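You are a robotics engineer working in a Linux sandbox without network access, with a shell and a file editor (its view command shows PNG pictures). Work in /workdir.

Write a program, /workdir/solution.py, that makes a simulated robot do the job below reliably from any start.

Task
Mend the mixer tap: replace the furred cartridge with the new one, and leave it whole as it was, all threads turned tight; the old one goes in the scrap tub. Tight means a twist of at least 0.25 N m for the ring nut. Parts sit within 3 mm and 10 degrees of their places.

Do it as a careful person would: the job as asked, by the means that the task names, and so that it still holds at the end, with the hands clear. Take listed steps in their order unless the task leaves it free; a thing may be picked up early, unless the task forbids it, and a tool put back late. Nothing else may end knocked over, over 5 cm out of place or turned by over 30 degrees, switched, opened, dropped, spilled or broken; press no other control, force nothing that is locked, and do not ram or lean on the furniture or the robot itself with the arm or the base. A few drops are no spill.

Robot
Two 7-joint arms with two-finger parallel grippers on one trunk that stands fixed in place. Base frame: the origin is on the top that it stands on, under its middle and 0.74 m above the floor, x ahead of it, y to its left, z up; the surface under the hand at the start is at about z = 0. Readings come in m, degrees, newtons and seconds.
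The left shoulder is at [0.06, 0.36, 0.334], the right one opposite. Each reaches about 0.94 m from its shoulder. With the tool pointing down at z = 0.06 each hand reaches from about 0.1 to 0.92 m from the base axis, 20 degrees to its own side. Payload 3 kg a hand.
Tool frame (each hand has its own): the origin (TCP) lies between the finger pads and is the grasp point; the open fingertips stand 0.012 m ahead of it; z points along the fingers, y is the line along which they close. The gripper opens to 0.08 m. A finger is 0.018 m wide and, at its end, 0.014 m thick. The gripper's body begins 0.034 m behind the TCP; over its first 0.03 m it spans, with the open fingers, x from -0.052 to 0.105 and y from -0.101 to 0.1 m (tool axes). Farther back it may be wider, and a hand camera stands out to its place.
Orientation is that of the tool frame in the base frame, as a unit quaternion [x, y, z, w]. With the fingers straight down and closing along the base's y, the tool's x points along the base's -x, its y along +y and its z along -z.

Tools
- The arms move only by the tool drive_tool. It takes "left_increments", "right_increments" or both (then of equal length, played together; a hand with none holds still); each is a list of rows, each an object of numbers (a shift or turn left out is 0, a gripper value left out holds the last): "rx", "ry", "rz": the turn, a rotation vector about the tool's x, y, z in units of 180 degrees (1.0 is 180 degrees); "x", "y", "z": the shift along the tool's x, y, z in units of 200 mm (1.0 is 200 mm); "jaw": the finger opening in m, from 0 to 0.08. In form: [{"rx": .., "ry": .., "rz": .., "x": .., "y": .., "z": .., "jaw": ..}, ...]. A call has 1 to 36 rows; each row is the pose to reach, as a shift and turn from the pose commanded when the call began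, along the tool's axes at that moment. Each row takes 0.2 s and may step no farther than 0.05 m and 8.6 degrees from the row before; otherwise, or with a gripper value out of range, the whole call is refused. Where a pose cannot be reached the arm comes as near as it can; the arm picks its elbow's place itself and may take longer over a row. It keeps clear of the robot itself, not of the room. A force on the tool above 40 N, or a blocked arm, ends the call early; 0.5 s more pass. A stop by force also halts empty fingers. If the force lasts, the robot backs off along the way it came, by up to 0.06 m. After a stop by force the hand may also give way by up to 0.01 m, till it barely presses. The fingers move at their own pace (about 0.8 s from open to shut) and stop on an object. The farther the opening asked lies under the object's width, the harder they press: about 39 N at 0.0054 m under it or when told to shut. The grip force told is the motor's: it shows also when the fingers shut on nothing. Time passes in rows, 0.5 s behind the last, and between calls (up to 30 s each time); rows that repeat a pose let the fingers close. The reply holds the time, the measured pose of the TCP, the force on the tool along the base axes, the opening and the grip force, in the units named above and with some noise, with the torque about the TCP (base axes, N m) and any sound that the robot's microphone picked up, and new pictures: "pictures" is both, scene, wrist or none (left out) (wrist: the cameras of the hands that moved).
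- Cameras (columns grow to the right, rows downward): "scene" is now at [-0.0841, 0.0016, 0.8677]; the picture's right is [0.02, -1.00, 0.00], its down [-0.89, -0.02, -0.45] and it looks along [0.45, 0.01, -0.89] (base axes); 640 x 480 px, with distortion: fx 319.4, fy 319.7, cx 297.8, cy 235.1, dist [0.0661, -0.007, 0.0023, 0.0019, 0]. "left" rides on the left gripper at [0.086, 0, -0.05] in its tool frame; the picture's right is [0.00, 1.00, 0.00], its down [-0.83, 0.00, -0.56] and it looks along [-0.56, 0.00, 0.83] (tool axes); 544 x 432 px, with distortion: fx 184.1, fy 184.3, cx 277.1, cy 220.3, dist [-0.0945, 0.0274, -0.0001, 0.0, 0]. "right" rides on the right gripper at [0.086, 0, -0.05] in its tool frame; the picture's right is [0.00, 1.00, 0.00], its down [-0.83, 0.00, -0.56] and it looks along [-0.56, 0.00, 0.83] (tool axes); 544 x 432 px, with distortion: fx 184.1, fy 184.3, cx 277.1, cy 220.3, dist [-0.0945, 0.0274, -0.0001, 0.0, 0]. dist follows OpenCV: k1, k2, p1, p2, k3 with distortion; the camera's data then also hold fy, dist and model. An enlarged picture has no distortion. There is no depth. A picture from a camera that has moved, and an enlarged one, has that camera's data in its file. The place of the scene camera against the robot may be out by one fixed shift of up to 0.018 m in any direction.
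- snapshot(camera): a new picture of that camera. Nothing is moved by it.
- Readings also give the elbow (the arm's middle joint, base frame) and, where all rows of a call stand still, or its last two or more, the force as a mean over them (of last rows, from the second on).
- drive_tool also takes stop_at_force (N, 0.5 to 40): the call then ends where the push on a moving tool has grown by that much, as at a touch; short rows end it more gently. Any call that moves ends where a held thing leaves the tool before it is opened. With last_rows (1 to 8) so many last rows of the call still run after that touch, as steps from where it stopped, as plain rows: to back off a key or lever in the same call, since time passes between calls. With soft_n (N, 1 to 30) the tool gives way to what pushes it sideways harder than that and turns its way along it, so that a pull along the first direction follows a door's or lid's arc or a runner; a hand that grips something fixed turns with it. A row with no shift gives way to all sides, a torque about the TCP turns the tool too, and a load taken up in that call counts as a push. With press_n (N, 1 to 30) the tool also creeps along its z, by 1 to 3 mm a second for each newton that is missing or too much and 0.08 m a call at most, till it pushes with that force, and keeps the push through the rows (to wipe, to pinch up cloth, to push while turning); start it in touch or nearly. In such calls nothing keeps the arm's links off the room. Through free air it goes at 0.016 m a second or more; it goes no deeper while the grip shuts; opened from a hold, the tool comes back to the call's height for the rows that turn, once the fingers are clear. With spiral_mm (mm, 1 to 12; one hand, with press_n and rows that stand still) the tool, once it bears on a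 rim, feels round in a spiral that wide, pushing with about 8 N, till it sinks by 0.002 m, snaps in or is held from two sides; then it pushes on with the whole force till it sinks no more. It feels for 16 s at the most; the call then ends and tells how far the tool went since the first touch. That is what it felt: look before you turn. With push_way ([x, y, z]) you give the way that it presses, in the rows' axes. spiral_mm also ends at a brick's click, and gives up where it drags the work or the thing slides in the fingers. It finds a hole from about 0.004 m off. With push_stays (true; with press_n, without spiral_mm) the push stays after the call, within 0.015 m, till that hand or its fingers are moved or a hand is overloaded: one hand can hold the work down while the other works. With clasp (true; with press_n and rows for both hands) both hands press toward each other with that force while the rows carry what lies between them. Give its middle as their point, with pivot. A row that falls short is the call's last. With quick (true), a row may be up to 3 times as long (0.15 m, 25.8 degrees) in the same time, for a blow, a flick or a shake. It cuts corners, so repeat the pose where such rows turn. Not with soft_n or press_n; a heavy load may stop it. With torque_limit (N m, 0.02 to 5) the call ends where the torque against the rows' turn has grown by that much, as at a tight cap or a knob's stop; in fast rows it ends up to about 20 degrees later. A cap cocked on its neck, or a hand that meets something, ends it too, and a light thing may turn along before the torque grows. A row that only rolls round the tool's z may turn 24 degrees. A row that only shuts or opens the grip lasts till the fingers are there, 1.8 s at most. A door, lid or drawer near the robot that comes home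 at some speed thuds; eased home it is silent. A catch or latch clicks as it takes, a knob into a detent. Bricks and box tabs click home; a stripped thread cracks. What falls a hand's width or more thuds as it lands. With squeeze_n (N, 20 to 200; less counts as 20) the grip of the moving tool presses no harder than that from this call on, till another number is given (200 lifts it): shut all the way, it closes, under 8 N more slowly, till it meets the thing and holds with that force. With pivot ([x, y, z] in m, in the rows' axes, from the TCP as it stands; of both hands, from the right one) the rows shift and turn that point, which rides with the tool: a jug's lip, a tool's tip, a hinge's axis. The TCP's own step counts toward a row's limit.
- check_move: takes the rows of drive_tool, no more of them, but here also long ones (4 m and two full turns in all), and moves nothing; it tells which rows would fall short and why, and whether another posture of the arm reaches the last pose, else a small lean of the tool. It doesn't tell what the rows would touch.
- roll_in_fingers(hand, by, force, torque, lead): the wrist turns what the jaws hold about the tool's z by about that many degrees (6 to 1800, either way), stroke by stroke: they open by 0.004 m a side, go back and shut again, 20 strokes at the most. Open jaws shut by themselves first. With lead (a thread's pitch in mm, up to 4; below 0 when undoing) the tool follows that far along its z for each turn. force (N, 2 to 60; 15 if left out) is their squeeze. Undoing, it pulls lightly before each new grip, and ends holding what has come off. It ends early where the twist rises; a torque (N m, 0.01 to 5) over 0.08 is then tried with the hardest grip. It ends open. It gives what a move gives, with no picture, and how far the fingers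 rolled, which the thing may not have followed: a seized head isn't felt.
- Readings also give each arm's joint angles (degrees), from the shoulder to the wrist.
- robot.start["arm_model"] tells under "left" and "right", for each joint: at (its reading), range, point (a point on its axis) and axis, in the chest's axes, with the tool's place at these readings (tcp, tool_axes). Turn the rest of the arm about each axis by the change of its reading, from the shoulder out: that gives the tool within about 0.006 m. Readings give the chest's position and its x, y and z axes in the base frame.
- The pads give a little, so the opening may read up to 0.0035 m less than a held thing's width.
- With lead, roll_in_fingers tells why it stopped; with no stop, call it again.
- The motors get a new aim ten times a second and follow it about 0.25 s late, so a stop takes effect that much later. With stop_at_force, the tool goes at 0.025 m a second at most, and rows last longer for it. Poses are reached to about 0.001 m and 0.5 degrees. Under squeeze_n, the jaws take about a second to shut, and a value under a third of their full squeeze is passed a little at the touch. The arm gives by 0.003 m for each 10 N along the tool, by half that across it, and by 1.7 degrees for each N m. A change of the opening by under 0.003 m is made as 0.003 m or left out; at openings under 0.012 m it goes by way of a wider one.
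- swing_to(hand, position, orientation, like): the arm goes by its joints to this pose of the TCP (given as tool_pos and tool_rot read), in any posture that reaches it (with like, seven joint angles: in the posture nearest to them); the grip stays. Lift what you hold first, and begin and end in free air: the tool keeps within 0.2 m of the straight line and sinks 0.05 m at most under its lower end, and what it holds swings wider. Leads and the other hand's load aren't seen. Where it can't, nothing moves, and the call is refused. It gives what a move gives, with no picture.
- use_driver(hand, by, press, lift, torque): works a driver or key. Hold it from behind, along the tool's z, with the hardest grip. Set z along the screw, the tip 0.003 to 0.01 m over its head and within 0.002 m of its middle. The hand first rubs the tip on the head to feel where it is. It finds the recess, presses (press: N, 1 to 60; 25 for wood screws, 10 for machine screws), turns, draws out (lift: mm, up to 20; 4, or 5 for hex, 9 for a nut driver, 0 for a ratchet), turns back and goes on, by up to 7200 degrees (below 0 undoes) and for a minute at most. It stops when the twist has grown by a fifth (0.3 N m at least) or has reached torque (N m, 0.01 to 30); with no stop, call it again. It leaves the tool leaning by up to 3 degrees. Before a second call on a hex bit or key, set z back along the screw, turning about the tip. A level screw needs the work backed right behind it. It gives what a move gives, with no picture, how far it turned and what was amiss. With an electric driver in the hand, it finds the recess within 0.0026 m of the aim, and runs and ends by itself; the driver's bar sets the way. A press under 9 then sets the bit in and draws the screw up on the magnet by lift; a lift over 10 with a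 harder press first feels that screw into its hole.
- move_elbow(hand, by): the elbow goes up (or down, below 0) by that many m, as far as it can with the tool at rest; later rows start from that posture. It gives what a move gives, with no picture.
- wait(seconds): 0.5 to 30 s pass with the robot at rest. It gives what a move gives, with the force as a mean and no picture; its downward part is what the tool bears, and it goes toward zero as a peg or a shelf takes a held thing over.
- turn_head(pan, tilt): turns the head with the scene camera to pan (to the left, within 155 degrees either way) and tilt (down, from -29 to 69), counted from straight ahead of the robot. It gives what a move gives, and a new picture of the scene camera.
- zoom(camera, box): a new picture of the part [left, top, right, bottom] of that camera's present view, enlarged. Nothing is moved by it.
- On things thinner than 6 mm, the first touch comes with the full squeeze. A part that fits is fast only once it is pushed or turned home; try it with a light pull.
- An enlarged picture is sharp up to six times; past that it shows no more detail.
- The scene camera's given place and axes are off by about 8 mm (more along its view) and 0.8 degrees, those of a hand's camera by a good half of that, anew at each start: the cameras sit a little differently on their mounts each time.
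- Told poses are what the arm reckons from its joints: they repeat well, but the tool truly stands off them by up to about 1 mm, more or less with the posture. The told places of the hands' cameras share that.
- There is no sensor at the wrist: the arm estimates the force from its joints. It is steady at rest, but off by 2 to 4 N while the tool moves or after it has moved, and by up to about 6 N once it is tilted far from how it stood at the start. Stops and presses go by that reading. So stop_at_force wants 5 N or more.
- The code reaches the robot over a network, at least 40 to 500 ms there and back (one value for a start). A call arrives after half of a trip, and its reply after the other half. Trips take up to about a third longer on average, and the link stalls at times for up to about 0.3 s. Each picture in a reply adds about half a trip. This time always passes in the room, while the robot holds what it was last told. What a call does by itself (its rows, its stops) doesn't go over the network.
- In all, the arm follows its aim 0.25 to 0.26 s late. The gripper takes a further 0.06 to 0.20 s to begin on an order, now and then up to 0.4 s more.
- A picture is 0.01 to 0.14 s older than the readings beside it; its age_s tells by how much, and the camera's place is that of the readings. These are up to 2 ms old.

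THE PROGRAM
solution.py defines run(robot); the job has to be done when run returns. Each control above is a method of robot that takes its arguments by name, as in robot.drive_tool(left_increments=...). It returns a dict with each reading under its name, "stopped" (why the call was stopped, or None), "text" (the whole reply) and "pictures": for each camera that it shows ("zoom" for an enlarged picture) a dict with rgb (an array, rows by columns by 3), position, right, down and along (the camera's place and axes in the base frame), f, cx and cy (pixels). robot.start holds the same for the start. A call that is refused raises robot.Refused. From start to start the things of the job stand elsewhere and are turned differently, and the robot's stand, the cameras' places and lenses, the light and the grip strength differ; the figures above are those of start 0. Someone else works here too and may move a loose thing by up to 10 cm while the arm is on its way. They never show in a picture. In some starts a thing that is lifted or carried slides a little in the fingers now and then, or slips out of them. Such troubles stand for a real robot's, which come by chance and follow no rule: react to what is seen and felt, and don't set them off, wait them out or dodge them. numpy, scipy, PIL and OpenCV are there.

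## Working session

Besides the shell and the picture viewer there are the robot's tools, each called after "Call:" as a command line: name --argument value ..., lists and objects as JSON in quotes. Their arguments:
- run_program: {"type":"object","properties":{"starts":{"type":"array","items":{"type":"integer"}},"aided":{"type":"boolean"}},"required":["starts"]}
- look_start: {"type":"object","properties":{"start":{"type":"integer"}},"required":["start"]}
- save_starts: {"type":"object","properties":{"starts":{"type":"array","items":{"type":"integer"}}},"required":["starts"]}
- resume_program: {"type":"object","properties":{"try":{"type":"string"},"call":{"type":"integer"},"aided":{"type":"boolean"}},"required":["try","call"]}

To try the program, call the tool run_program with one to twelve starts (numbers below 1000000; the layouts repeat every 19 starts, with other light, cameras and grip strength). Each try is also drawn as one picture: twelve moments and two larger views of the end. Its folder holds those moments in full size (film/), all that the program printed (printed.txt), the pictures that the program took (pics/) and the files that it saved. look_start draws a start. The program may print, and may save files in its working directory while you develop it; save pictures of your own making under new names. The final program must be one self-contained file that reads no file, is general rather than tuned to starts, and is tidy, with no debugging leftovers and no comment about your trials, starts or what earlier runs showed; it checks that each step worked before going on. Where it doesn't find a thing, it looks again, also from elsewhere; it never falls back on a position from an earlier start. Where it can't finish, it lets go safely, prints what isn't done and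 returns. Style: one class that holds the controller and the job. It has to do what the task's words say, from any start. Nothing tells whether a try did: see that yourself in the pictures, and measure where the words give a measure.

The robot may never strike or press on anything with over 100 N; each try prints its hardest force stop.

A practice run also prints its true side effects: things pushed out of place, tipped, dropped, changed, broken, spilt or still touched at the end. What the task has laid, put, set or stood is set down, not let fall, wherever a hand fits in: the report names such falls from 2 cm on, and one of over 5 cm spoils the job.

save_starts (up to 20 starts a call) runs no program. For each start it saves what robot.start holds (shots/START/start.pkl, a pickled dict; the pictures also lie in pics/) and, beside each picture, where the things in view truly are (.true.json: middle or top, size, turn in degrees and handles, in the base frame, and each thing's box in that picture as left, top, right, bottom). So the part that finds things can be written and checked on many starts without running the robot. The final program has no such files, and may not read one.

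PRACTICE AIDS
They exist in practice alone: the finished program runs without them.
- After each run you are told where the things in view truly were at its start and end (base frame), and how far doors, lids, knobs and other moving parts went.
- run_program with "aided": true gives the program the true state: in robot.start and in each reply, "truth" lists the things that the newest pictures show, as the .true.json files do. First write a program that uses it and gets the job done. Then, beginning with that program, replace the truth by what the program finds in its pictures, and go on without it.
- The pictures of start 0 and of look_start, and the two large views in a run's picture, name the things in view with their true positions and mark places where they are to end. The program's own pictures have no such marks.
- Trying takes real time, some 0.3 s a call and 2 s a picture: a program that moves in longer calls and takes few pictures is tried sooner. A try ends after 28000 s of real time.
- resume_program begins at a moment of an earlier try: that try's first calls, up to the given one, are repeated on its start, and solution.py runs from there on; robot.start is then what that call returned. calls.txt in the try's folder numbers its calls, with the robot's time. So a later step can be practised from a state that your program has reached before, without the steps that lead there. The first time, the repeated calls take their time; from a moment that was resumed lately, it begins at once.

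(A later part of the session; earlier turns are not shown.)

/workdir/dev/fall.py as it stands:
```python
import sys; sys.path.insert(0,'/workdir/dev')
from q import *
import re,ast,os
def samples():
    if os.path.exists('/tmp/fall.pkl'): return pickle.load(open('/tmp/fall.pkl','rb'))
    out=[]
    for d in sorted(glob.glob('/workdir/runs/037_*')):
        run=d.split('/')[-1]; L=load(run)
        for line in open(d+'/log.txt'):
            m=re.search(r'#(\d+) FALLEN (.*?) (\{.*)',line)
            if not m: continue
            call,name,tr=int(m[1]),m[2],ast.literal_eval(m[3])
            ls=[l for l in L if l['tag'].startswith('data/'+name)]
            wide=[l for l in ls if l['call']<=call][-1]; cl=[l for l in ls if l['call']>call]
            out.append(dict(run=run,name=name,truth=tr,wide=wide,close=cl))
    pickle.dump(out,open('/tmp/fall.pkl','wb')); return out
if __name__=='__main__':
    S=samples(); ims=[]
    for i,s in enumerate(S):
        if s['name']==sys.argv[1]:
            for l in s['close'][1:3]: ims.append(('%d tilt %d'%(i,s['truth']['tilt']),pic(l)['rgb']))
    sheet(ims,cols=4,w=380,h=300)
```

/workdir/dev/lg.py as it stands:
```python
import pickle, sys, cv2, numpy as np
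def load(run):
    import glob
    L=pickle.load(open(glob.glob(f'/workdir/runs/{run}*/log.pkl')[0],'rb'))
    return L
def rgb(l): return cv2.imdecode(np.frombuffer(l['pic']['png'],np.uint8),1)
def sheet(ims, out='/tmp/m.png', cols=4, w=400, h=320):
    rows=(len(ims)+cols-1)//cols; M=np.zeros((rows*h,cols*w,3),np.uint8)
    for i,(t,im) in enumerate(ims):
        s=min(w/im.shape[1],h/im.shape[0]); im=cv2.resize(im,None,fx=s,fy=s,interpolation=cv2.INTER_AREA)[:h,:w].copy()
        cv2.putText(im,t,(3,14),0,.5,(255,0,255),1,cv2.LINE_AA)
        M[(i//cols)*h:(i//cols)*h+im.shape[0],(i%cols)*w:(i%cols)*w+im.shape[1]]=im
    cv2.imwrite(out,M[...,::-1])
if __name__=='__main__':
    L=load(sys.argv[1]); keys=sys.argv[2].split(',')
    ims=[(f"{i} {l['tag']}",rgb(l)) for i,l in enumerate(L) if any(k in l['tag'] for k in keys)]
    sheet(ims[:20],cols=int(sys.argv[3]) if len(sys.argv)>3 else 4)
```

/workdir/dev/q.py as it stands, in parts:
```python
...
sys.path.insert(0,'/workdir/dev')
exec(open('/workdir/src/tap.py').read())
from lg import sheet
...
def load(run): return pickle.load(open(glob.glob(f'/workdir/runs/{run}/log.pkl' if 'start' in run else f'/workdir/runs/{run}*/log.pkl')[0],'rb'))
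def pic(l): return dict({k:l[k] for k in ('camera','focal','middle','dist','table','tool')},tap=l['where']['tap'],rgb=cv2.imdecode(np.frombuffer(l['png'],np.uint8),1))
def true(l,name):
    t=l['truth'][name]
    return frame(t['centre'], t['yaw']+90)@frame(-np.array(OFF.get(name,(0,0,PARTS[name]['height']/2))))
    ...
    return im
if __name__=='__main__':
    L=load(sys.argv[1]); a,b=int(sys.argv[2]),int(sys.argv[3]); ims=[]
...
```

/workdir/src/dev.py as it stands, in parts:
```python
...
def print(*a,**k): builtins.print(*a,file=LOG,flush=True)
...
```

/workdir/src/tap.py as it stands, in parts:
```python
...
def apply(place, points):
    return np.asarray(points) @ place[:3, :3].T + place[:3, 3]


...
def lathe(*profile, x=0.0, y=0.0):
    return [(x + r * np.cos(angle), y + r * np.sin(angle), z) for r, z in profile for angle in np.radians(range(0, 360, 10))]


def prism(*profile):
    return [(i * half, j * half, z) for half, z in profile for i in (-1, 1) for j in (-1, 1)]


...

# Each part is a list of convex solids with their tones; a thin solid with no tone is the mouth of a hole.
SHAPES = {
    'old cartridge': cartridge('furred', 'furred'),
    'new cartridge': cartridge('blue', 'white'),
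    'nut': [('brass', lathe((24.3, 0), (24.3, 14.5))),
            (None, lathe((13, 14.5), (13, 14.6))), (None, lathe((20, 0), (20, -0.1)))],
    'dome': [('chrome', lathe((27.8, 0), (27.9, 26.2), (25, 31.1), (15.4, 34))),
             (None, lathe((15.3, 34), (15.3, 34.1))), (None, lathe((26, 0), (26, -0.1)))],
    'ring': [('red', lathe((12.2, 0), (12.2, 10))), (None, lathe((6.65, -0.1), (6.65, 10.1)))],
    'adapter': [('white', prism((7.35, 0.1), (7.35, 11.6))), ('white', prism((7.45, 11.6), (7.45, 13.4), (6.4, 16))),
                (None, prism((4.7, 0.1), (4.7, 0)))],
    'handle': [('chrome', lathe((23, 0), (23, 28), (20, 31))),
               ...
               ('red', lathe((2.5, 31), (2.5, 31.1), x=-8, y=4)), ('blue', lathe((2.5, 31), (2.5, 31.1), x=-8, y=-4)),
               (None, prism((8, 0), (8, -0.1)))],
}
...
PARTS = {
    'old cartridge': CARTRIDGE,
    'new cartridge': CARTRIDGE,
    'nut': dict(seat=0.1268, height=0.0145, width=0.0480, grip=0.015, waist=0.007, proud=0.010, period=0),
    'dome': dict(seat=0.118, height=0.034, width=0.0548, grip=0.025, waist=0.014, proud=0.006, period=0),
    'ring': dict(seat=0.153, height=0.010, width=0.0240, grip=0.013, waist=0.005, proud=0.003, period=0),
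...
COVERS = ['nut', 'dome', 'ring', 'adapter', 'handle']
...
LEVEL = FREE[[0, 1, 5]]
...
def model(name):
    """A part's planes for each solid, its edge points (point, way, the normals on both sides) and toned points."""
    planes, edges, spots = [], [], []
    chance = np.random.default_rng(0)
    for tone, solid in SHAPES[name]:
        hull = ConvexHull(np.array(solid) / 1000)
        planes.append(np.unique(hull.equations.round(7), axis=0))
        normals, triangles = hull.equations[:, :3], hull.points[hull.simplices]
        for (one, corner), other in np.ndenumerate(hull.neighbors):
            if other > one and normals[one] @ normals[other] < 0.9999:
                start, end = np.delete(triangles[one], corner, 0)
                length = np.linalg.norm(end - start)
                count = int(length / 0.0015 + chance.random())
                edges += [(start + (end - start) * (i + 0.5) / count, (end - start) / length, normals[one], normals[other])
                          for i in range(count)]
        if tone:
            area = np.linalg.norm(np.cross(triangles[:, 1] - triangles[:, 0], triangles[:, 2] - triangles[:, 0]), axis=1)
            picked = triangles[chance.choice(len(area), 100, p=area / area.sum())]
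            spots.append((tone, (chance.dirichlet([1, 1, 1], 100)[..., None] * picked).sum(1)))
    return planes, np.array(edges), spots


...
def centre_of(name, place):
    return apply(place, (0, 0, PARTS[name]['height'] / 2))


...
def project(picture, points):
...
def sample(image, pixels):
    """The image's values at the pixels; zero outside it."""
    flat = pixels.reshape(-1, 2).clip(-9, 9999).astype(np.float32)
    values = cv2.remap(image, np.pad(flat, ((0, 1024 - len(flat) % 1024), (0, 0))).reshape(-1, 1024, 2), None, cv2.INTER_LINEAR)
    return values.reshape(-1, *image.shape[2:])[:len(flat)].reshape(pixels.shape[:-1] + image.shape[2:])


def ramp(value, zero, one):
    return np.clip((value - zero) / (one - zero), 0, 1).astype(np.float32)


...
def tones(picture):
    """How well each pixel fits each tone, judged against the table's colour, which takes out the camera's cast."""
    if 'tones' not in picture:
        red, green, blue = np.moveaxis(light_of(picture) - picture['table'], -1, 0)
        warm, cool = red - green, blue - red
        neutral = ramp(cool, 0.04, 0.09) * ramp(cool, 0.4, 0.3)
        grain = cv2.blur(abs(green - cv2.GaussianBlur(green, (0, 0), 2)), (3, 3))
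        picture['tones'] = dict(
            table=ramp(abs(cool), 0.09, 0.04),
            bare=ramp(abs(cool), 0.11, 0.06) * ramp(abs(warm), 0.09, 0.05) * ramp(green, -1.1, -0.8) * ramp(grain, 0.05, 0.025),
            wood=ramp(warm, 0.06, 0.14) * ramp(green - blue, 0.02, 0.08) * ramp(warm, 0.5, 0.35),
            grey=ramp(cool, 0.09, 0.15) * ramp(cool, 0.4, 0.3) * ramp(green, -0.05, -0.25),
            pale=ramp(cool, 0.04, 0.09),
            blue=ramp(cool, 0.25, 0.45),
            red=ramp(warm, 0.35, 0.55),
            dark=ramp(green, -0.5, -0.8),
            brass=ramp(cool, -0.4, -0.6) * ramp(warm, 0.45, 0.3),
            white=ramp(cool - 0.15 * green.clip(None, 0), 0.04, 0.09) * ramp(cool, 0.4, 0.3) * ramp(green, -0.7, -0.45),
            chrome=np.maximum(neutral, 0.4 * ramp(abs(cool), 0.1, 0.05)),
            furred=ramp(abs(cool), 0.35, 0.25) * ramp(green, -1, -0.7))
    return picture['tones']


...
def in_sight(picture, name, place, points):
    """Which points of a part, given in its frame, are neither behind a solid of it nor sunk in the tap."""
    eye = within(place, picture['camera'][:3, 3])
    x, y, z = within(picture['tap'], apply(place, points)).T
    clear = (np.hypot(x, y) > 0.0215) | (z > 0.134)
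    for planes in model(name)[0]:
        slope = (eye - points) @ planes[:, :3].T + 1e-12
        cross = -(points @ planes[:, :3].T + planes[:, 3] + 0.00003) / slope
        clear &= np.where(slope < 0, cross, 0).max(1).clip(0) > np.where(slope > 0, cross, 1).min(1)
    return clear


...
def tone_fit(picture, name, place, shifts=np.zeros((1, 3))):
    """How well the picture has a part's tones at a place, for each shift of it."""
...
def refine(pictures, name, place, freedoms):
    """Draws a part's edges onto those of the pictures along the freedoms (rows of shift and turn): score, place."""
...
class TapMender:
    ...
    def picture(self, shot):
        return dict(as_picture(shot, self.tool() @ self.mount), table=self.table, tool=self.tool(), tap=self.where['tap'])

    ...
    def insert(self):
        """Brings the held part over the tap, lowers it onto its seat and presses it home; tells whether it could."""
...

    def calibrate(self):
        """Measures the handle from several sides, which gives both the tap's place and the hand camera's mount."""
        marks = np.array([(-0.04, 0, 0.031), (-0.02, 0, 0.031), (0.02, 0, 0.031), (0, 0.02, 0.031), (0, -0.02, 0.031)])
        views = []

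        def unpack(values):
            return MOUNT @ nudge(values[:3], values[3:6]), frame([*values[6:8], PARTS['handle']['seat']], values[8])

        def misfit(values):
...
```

View /tmp/m.png

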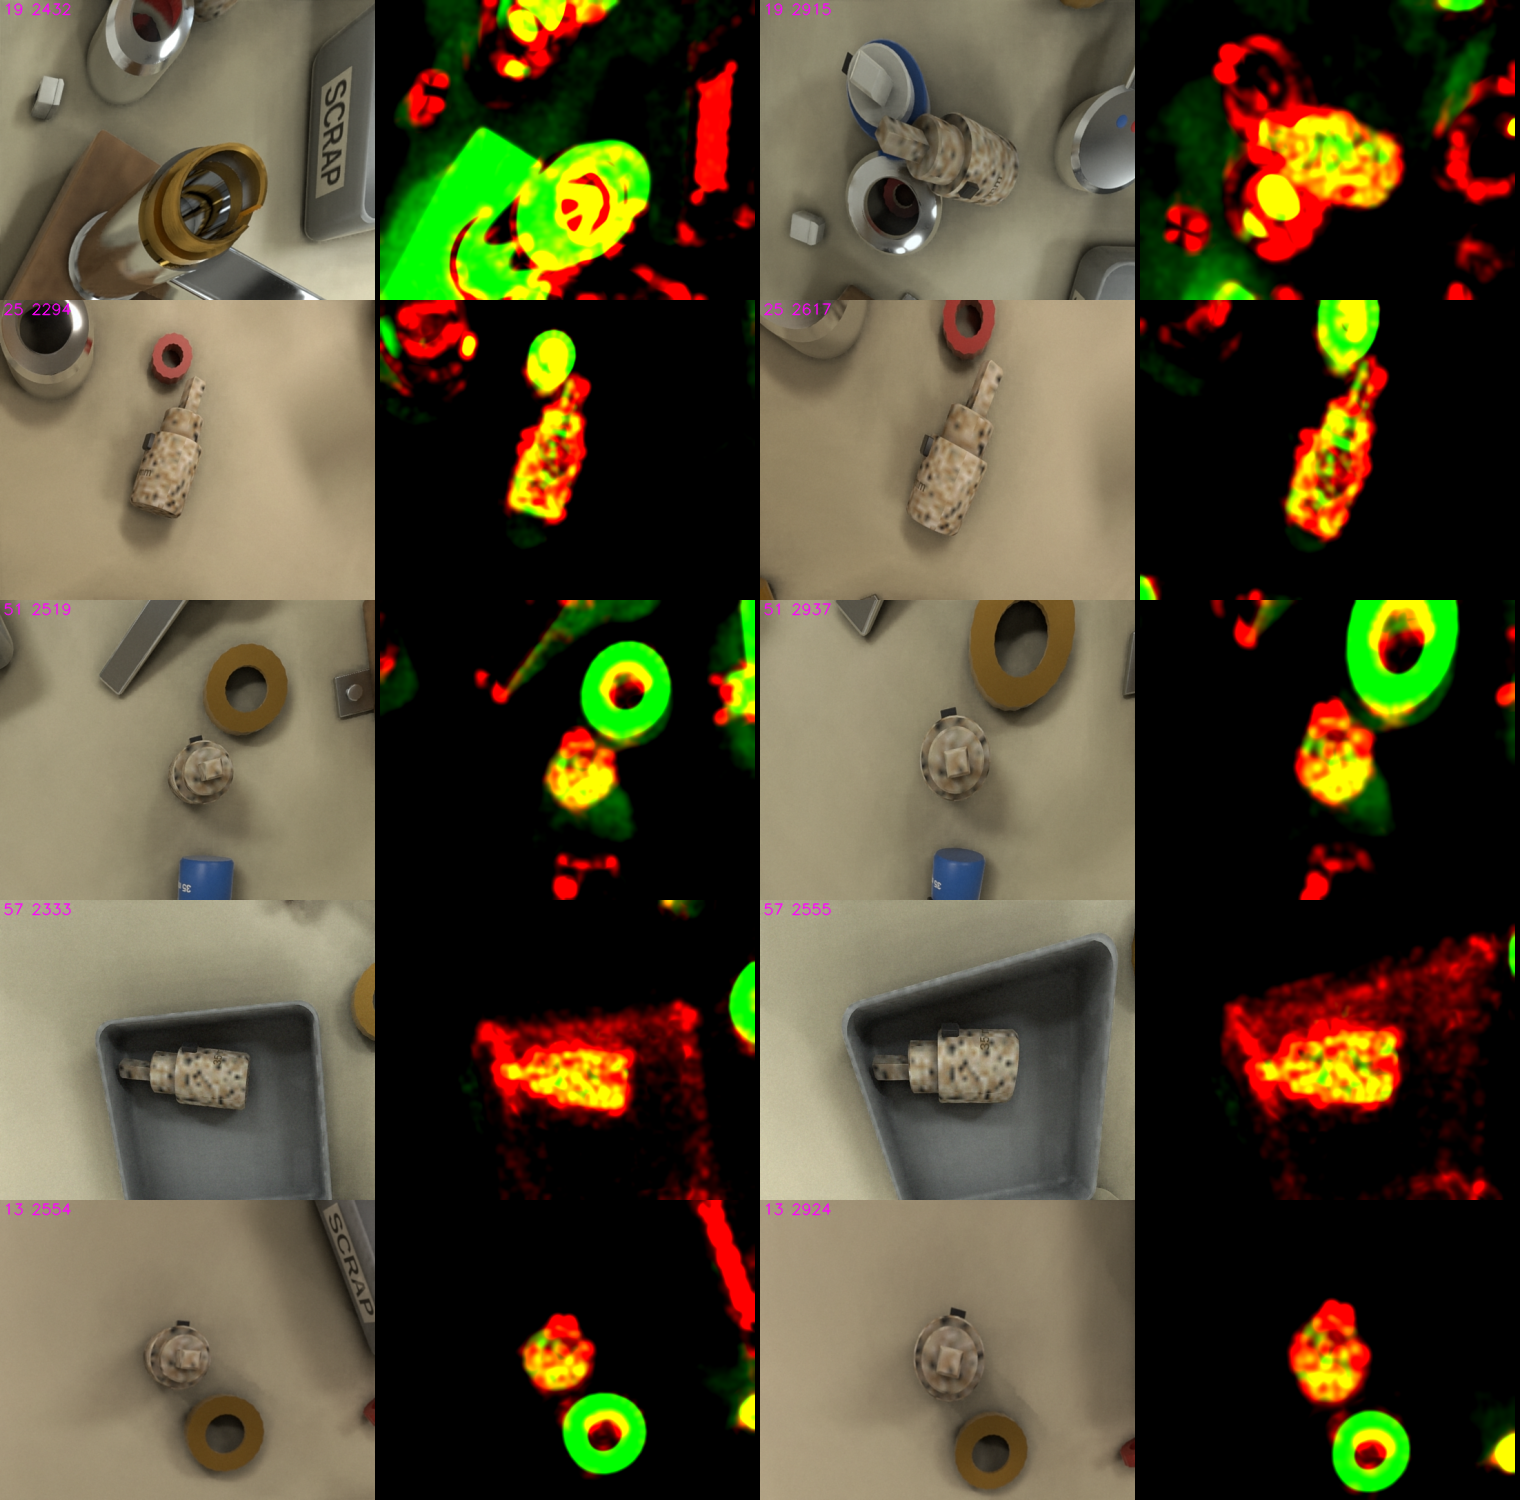

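View /tmp/m3.png

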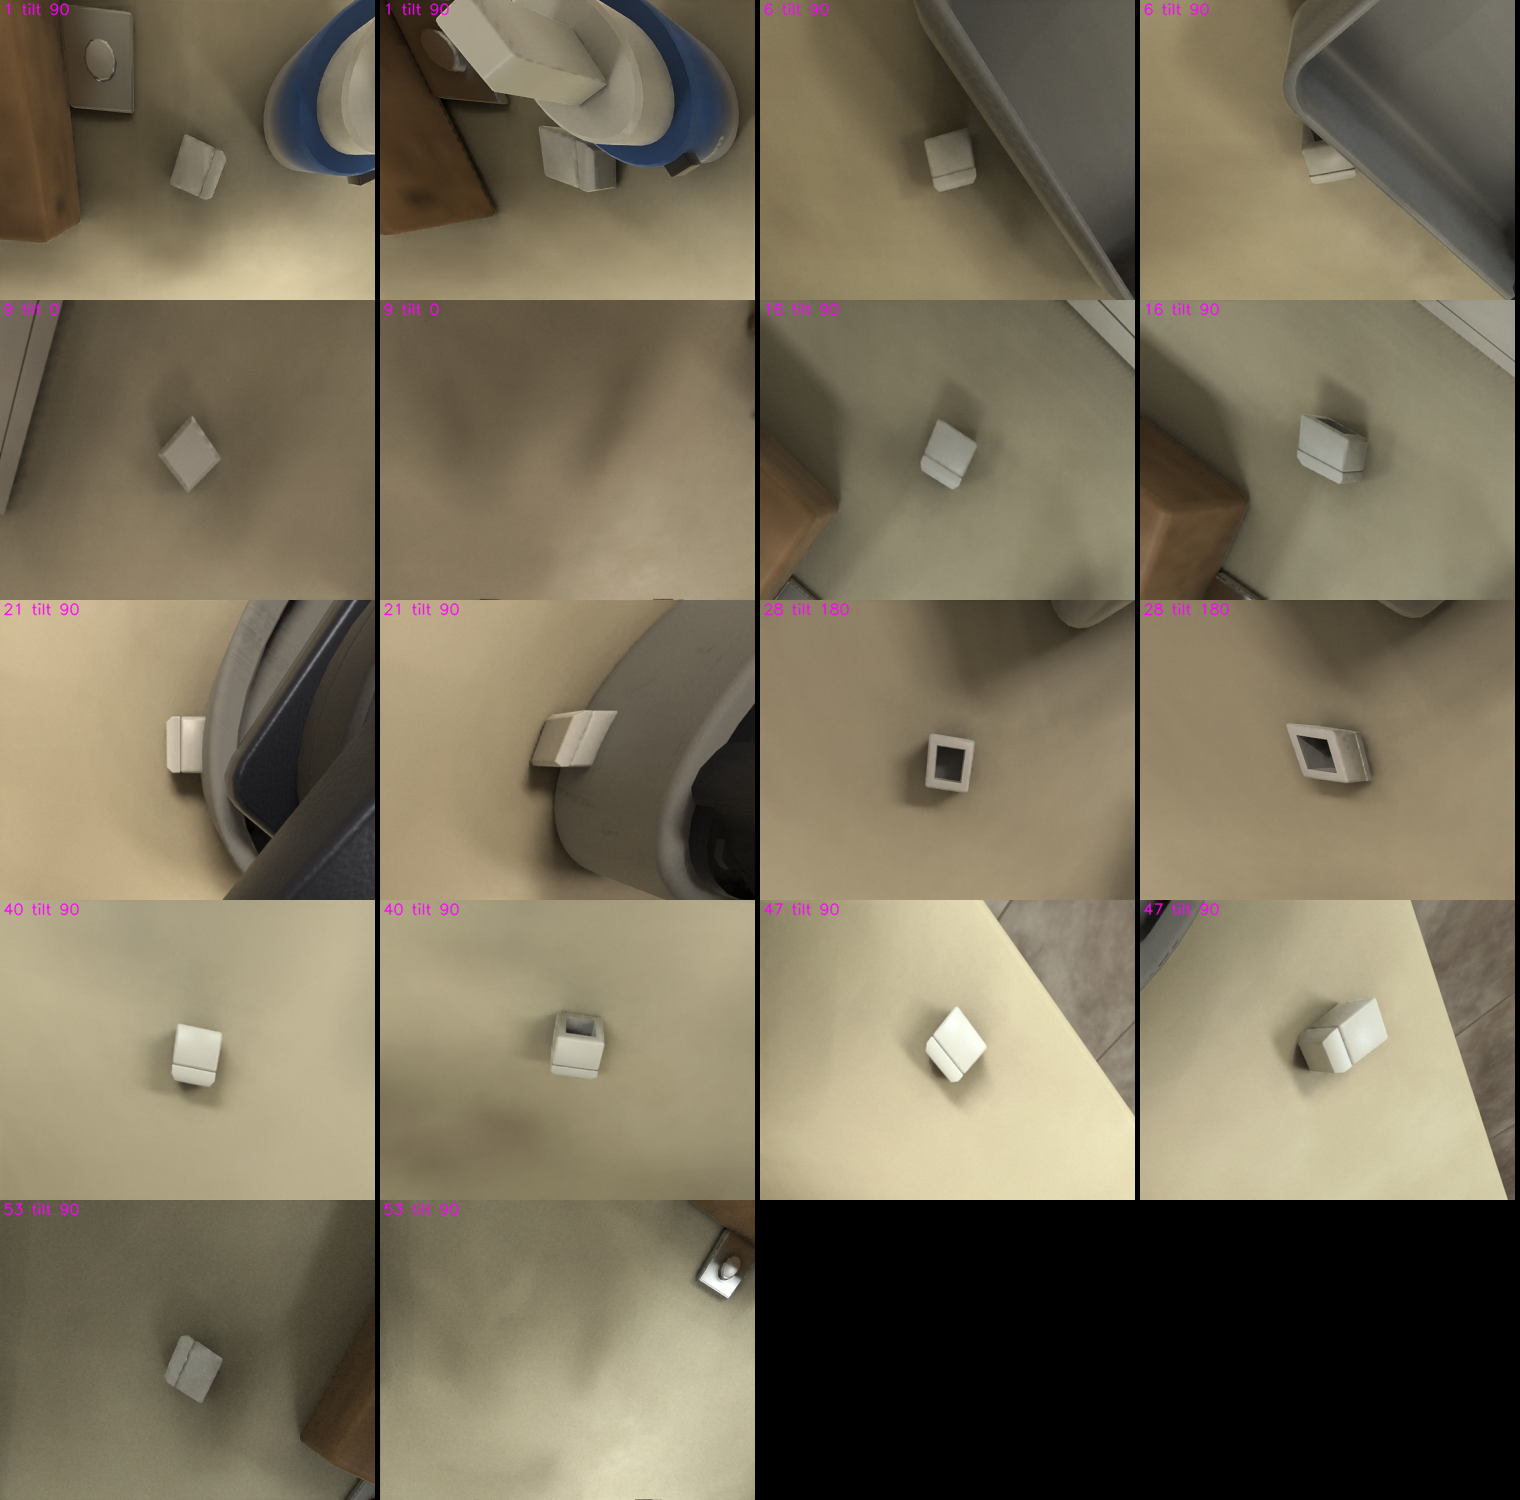

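```bash
cd /workdir && cp src/tap.py src/tap_v2.py && python - <<'EOF'
s=open('src/tap.py').read()
def rep(a,b,n=1):
    global s
    assert s.count(a)>=1,a
    assert n==0 or s.count(a)==n,(a,s.count(a))
    s=s.replace(a,b)
rep("# Each part is a list of convex solids with their tones; a thin solid with no tone is the mouth of a hole.","# Each part is a list of convex solids with their tones; a solid with no tone is a hollow in the others.")
rep("""    'nut': [('brass', lathe((24.3, 0), (24.3, 14.5))),
            (None, lathe((13, 14.5), (13, 14.6))), (None, lathe((20, 0), (20, -0.1)))],
    'dome': [('chrome', lathe((27.8, 0), (27.9, 26.2), (25, 31.1), (15.4, 34))),
             (None, lathe((15.3, 34), (15.3, 34.1))), (None, lathe((26, 0), (26, -0.1)))],
    'ring': [('red', lathe((12.2, 0), (12.2, 10))), (None, lathe((6.65, -0.1), (6.65, 10.1)))],
""","""    'nut': [('brass', lathe((24.3, 0), (24.3, 14.5))),
            (None, lathe((20.6, 0), (20.6, 11.5))), (None, lathe((13, 11.5), (13, 14.5)))],
    'dome': [('chrome', lathe((27.8, 0), (27.9, 26.2), (25, 31.1), (15.4, 34))),
             (None, lathe((25.8, 0), (25.8, 27), (15.3, 34)))],
    'ring': [('red', lathe((12.2, 0), (12.2, 10))),
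             (None, lathe((8.2, 0), (6.65, 1.5))), (None, lathe((6.65, 1.5), (6.65, 10)))],
""")
rep("""('white', prism((7.35, 0.1), (7.35, 11.6)))""","""('white', prism((7.35, 0), (7.35, 11.6)))""")
rep("(None, prism((4.7, 0.1), (4.7, 0)))],","(None, prism((4.7, 0), (4.7, 11)))],")
rep("(None, prism((8, 0), (8, -0.1)))],","(None, lathe((13, 0), (9, 7)))],")
rep('''    """A part's planes for each solid, its edge points (point, way, the normals on both sides) and toned points."""
    planes, edges, spots = [], [], []
    chance = np.random.default_rng(0)
    for tone, solid in SHAPES[name]:
        hull = ConvexHull(np.array(solid) / 1000)
        planes.append(np.unique(hull.equations.round(7), axis=0))
        normals, triangles = hull.equations[:, :3], hull.points[hull.simplices]
        for (one, corner), other in np.ndenumerate(hull.neighbors):
            if other > one and normals[one] @ normals[other] < 0.9999:
                start, end = np.delete(triangles[one], corner, 0)
                length = np.linalg.norm(end - start)
                count = int(length / 0.0015 + chance.random())
                edges += [(start + (end - start) * (i + 0.5) / count, (end - start) / length, normals[one], normals[other])
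                          for i in range(count)]
        if tone:
            area = np.linalg.norm(np.cross(triangles[:, 1] - triangles[:, 0], triangles[:, 2] - triangles[:, 0]), axis=1)
            picked = triangles[chance.choice(len(area), 100, p=area / area.sum())]
            spots.append((tone, (chance.dirichlet([1, 1, 1], 100)[..., None] * picked).sum(1)))
    return planes, np.array(edges), spots
''','''    """A part's solids (sign, planes), its edge points (point, way, the normals on both sides) and toned points."""
    hulls = [(tone, ConvexHull(np.array(solid) / 1000)) for tone, solid in SHAPES[name]]
    solids = [(1 if tone else -1, np.unique(hull.equations.round(7), axis=0)) for tone, hull in hulls]
    edges, spots = [], []
    chance = np.random.default_rng(0)
    for tone, hull in hulls:
        normals, triangles = hull.equations[:, :3], hull.points[hull.simplices]
        for (one, corner), other in np.ndenumerate(hull.neighbors):
            start, end = np.delete(triangles[one], corner, 0)
            mouth = start[2] == end[2] and not 1e-6 < start[2] < PARTS[name]['height'] - 1e-6
            if other > one and normals[one] @ normals[other] < 0.9999 and (tone or mouth):
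                length = np.linalg.norm(end - start)
                count = int(length / 0.0015 + chance.random())
                sides = normals[one], normals[other] if tone else -normals[one]
                edges += [(start + (end - start) * (i + 0.5) / count, (end - start) / length, *sides) for i in range(count)]
        if tone:
            area = np.linalg.norm(np.cross(triangles[:, 1] - triangles[:, 0], triangles[:, 2] - triangles[:, 0]), axis=1)
            picked = triangles[chance.choice(len(area), 120, p=area / area.sum())]
            points = (chance.dirichlet([1, 1, 1], 120)[..., None] * picked).sum(1)
            for planes in (planes for sign, planes in solids if sign < 0):
                points = points[(points @ planes[:, :3].T + planes[:, 3]).max(1) > 0.0003]
            spots.append((tone, points))
    return solids, np.array(edges), spots
''')
rep('''    for planes in model(name)[0]:
        slope = (eye - points) @ planes[:, :3].T + 1e-12
        cross = -(points @ planes[:, :3].T + planes[:, 3] + 0.00003) / slope
        clear &= np.where(slope < 0, cross, 0).max(1).clip(0) > np.where(slope > 0, cross, 1).min(1)
    return clear
''','''    covered = 0
    for sign, planes in model(name)[0]:
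        slope = (eye - points) @ planes[:, :3].T + 1e-12
        cross = -(points @ planes[:, :3].T + planes[:, 3] + sign * 0.00003) / slope
        covered += sign * (np.where(slope > 0, cross, 1).min(1) - np.where(slope < 0, cross, 0).max(1).clip(0)).clip(0)
    return clear & (covered <= 0)
''')
rep("""        picture['tones'] = dict(""","""        mottle = np.sqrt(cv2.cornerMinEigenVal(cv2.GaussianBlur(green, (0, 0), 1), 13).clip(0))
        picture['tones'] = dict(""")
rep("furred=ramp(abs(cool), 0.35, 0.25) * ramp(green, -1, -0.7))","furred=ramp(mottle, 0.008, 0.02) * ramp(cv2.blur(warm, (9, 9)), -0.015, 0.015) * ramp(warm, 0.3, 0.2))")
open('src/tap.py','w').write(s)
EOF
cat > dev/f2.py <<'EOF'
import sys,time; sys.path.insert(0,'/workdir/dev')
from fall import *
S=samples(); ims=[]
ls=[S[i]['close'][1] for i in (19,25,57,13)]+[S[25]['wide']]
for r in ('033_start0','033_start13','033_start17'):
    L=load(r); ls+=[l for l in L if l['held']=='old cartridge' and 'see_grasp' in l['tag']][:1]+[l for l in L if 'old cartridge' in l['on_tap'] and len(l['on_tap'])==1 and l['tag']=='pick/look'][:1]
for l in ls[:10]:
    p=pic(l); T=tones(p)
    ims+= [('',p['rgb']),('',(np.dstack([T['furred']]*3)*255).astype(np.uint8))]
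sheet(ims,cols=4,w=380,h=300)
EOF
python dev/f2.py
```

```text
(no output)
```

View /tmp/m.png

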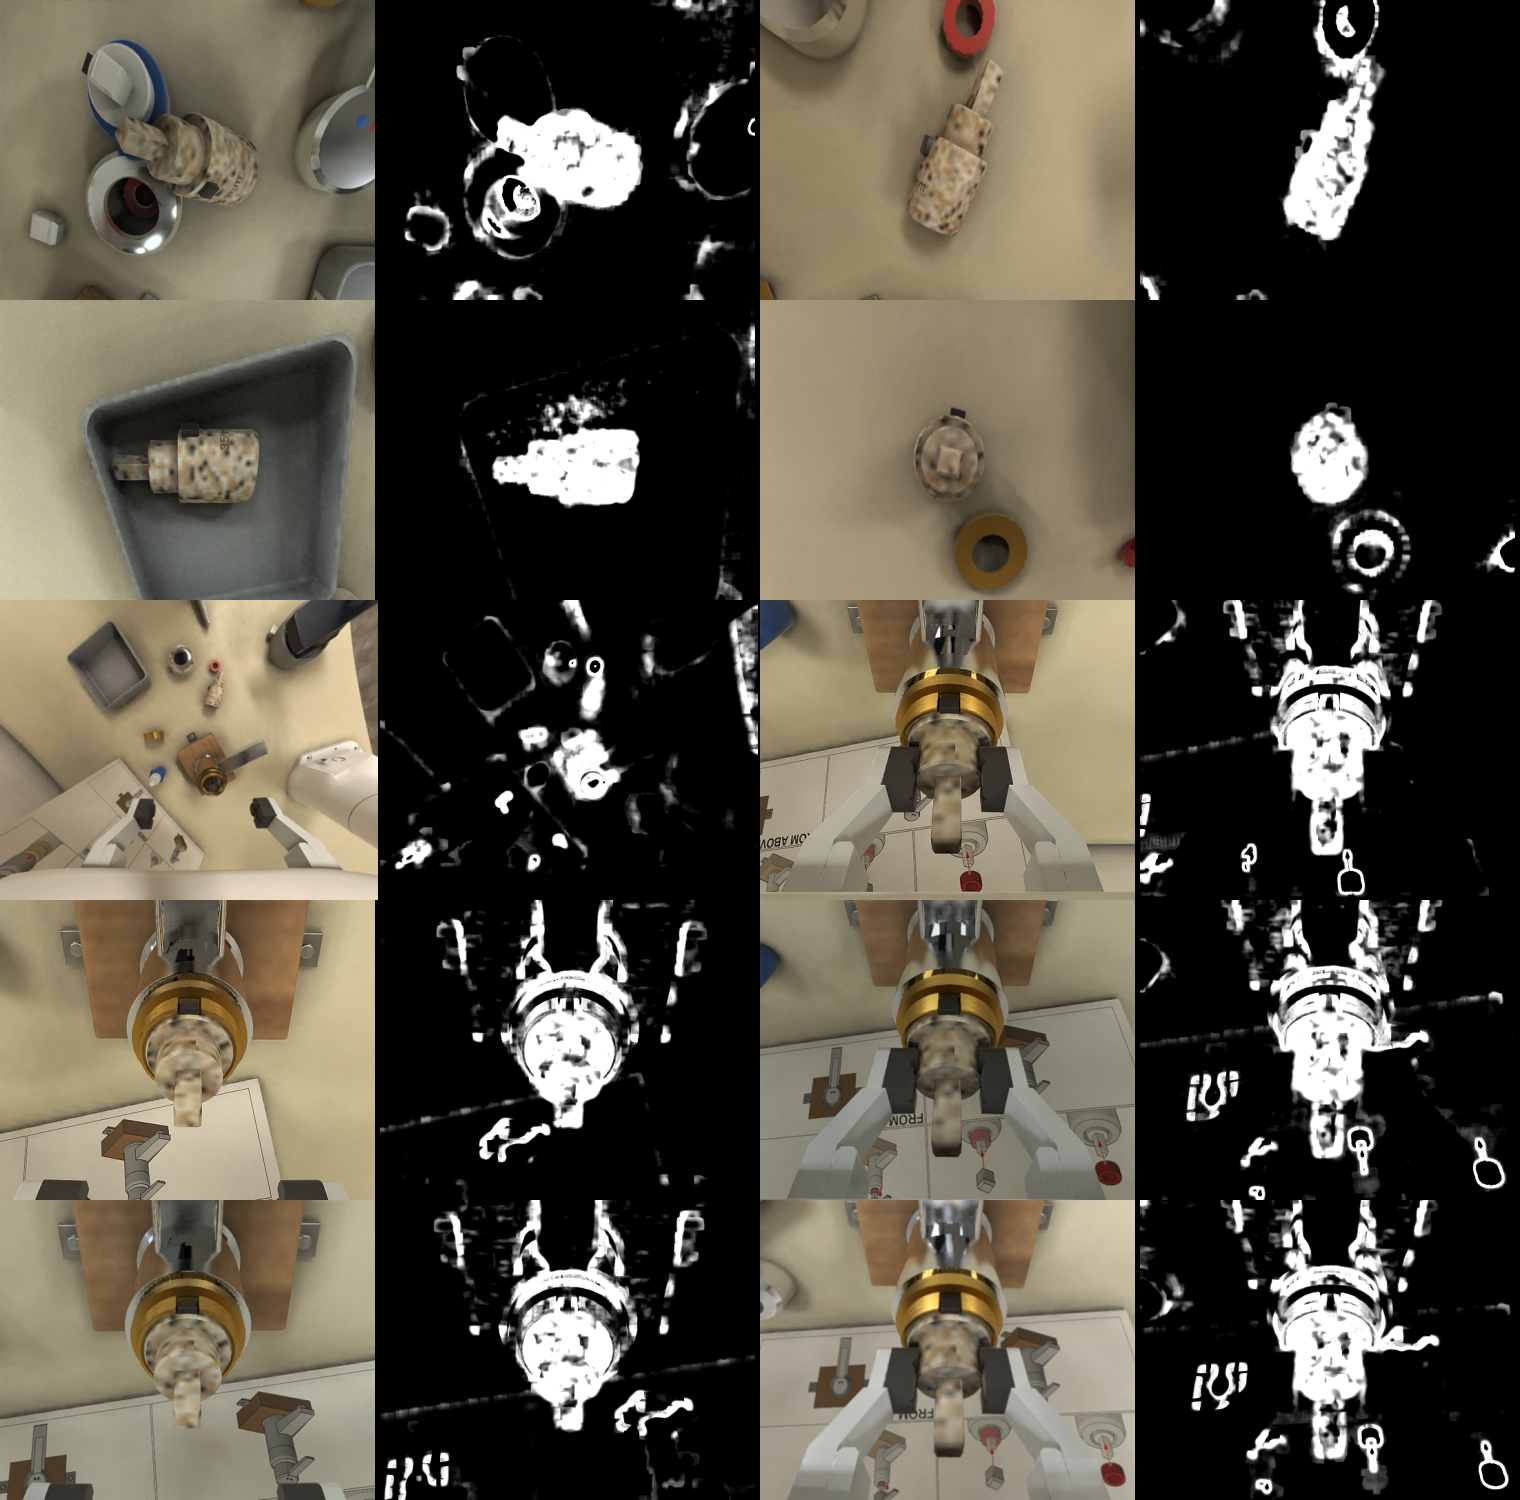

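```bash
cd /workdir && cat > dev/r1.py <<'EOF'
"""scores at the true pose, in the clean runs: old code against new"""
import sys,time,os; sys.path.insert(0,'/workdir/dev')
from q import *
OLD={}; exec(open('/workdir/src/tap_v2.py').read(),OLD)
def cases():
    if os.path.exists('/tmp/clean.pkl'): return pickle.load(open('/tmp/clean.pkl','rb'))
    out=[]
    for d in sorted(glob.glob('/workdir/runs/033_*')):
        for l in load(d.split('/')[-1]):
            if l['dist'] is not None or 'calibrate' in l['tag']: continue
            p=dict(l); best=None
            for n,t in l['truth'].items():
                if n in PARTS and 'centre' in t and t['tilt']<3:
                    P=true(l,n); u=project(p,centre_of(n,P)); e=np.linalg.norm(u-(272,216))
                    ctx='held' if 'see_grasp' in l['tag'] else 'tap' if P[2,3]>.08 else 'table'
                    if ctx=='held' and n!=l['held']: continue
                    if ctx=='tap' and (P[2,3]>PARTS[n]['seat']+.002 or any(m in l['on_tap'] and m!=n for m in (['x']+COVERS)[(['x']+COVERS).index(n) if n in COVERS else 0:])): continue
                    if e<40 and (best is None or e<best[0]): best=(e,n,ctx,P)
            if best: out.append(dict(run=d[-8:],l={k:l[k] for k in ('camera','focal','middle','dist','table','tool','png','call','tag')}|dict(where=dict(tap=l['where']['tap'])),name=best[1],ctx=best[2],P=best[3]))
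    pickle.dump(out,open('/tmp/clean.pkl','wb')); return out
if __name__=='__main__':
    R={}
    for c in cases():
        n=c['name']; p=pic(c['l']); a=OLD['refine']([dict(p)],n,c['P'],LEVEL); b=refine([p],n,c['P'],LEVEL)
        pts=model(n)[2][0][1]; pts=apply(b[1],pts[in_sight(p,n,b[1],pts)]); main=(sample(tones(p)[SHAPES[n][0][0]],project(p,pts)).sum()+1.5)/(len(pts)+3)
        R.setdefault((n,c['ctx']),[]).append((a[0],b[0],np.linalg.norm(a[1][:3,3]-b[1][:3,3])*1000,tone_fit(p,n,b[1])[0],main))
    for k,v in sorted(R.items()):
        v=np.array(v); print('%-14s %-5s n=%3d old min %.2f med %.2f | new min %.2f med %.2f | moved max %.2f | tone min %.2f med %.2f main min %.2f med %.2f'%(*k,len(v),v[:,0].min(),np.median(v[:,0]),v[:,1].min(),np.median(v[:,1]),v[:,2].max(),v[:,3].min(),np.median(v[:,3]),v[:,4].min(),np.median(v[:,4])))
EOF
time python dev/r1.py
```

```text
adapter        held  n= 48 old min 0.54 med 0.71 | new min 0.53 med 0.69 | moved max 0.46 | tone min 0.34 med 0.73 main min 0.49 med 0.85
adapter        table n= 36 old min 0.53 med 0.75 | new min 0.53 med 0.76 | moved max 0.20 | tone min 0.66 med 0.89 main min 0.50 med 0.85
adapter        tap   n= 36 old min 0.56 med 0.69 | new min 0.54 med 0.66 | moved max 0.54 | tone min 0.75 med 0.82 main min 0.56 med 0.70
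dome           held  n= 49 old min 0.62 med 0.72 | new min 0.59 med 0.72 | moved max 0.06 | tone min 0.70 med 0.76 main min 0.66 med 0.72
dome           table n= 36 old min 0.52 med 0.72 | new min 0.53 med 0.72 | moved max 0.06 | tone min 0.61 med 0.66 main min 0.59 med 0.63
dome           tap   n= 12 old min 0.61 med 0.65 | new min 0.59 med 0.61 | moved max 0.03 | tone min 0.63 med 0.67 main min 0.63 med 0.64
handle         held  n= 52 old min 0.59 med 0.69 | new min 0.59 med 0.68 | moved max 0.19 | tone min 0.50 med 0.74 main min 0.70 med 0.77
handle         table n= 26 old min 0.75 med 0.78 | new min 0.74 med 0.77 | moved max 0.05 | tone min 0.71 med 0.75 main min 0.50 med 0.66
handle         tap   n= 36 old min 0.63 med 0.72 | new min 0.61 med 0.70 | moved max 0.04 | tone min 0.70 med 0.76 main min 0.49 med 0.69
new cartridge  held  n= 29 old min 0.57 med 0.68 | new min 0.55 med 0.67 | moved max 0.05 | tone min 0.54 med 0.76 main min 0.52 med 0.73
new cartridge  table n= 37 old min 0.60 med 0.76 | new min 0.60 med 0.76 | moved max 0.28 | tone min 0.54 med 0.76 main min 0.53 med 0.71
new cartridge  tap   n= 32 old min 0.39 med 0.72 | new min 0.38 med 0.72 | moved max 0.06 | tone min 0.34 med 0.86 main min 0.17 med 0.79
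nut            held  n= 50 old min 0.72 med 0.86 | new min 0.70 med 0.81 | moved max 0.26 | tone min 0.77 med 0.87 main min 0.75 med 0.88
nut            table n= 36 old min 0.89 med 0.94 | new min 0.85 med 0.90 | moved max 0.05 | tone min 0.79 med 0.88 main min 0.76 med 0.89
nut            tap   n= 54 old min 0.13 med 0.70 | new min 0.13 med 0.66 | moved max 0.98 | tone min 0.05 med 0.54 main min 0.03 med 0.51
old cartridge  held  n= 26 old min 0.58 med 0.64 | new min 0.58 med 0.64 | moved max 0.11 | tone min 0.81 med 0.85 main min 0.69 med 0.80
old cartridge  table n= 12 old min 0.69 med 0.71 | new min 0.65 med 0.70 | moved max 0.03 | tone min 0.71 med 0.84 main min 0.71 med 0.79
old cartridge  tap   n= 12 old min 0.63 med 0.64 | new min 0.60 med 0.63 | moved max 0.06 | tone min 0.80 med 0.82 main min 0.74 med 0.78
ring           held  n= 48 old min 0.61 med 0.78 | new min 0.61 med 0.78 | moved max 0.07 | tone min 0.62 med 0.90 main min 0.58 med 0.89
ring           table n= 44 old min 0.81 med 0.92 | new min 0.82 med 0.92 | moved max 0.06 | tone min 0.65 med 0.90 main min 0.63 med 0.88
ring           tap   n= 36 old min 0.68 med 0.73 | new min 0.68 med 0.74 | moved max 0.05 | tone min 0.76 med 0.83 main min 0.75 med 0.85
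real	1m24.728s
user	1m17.106s
sys	0m7.205s
```

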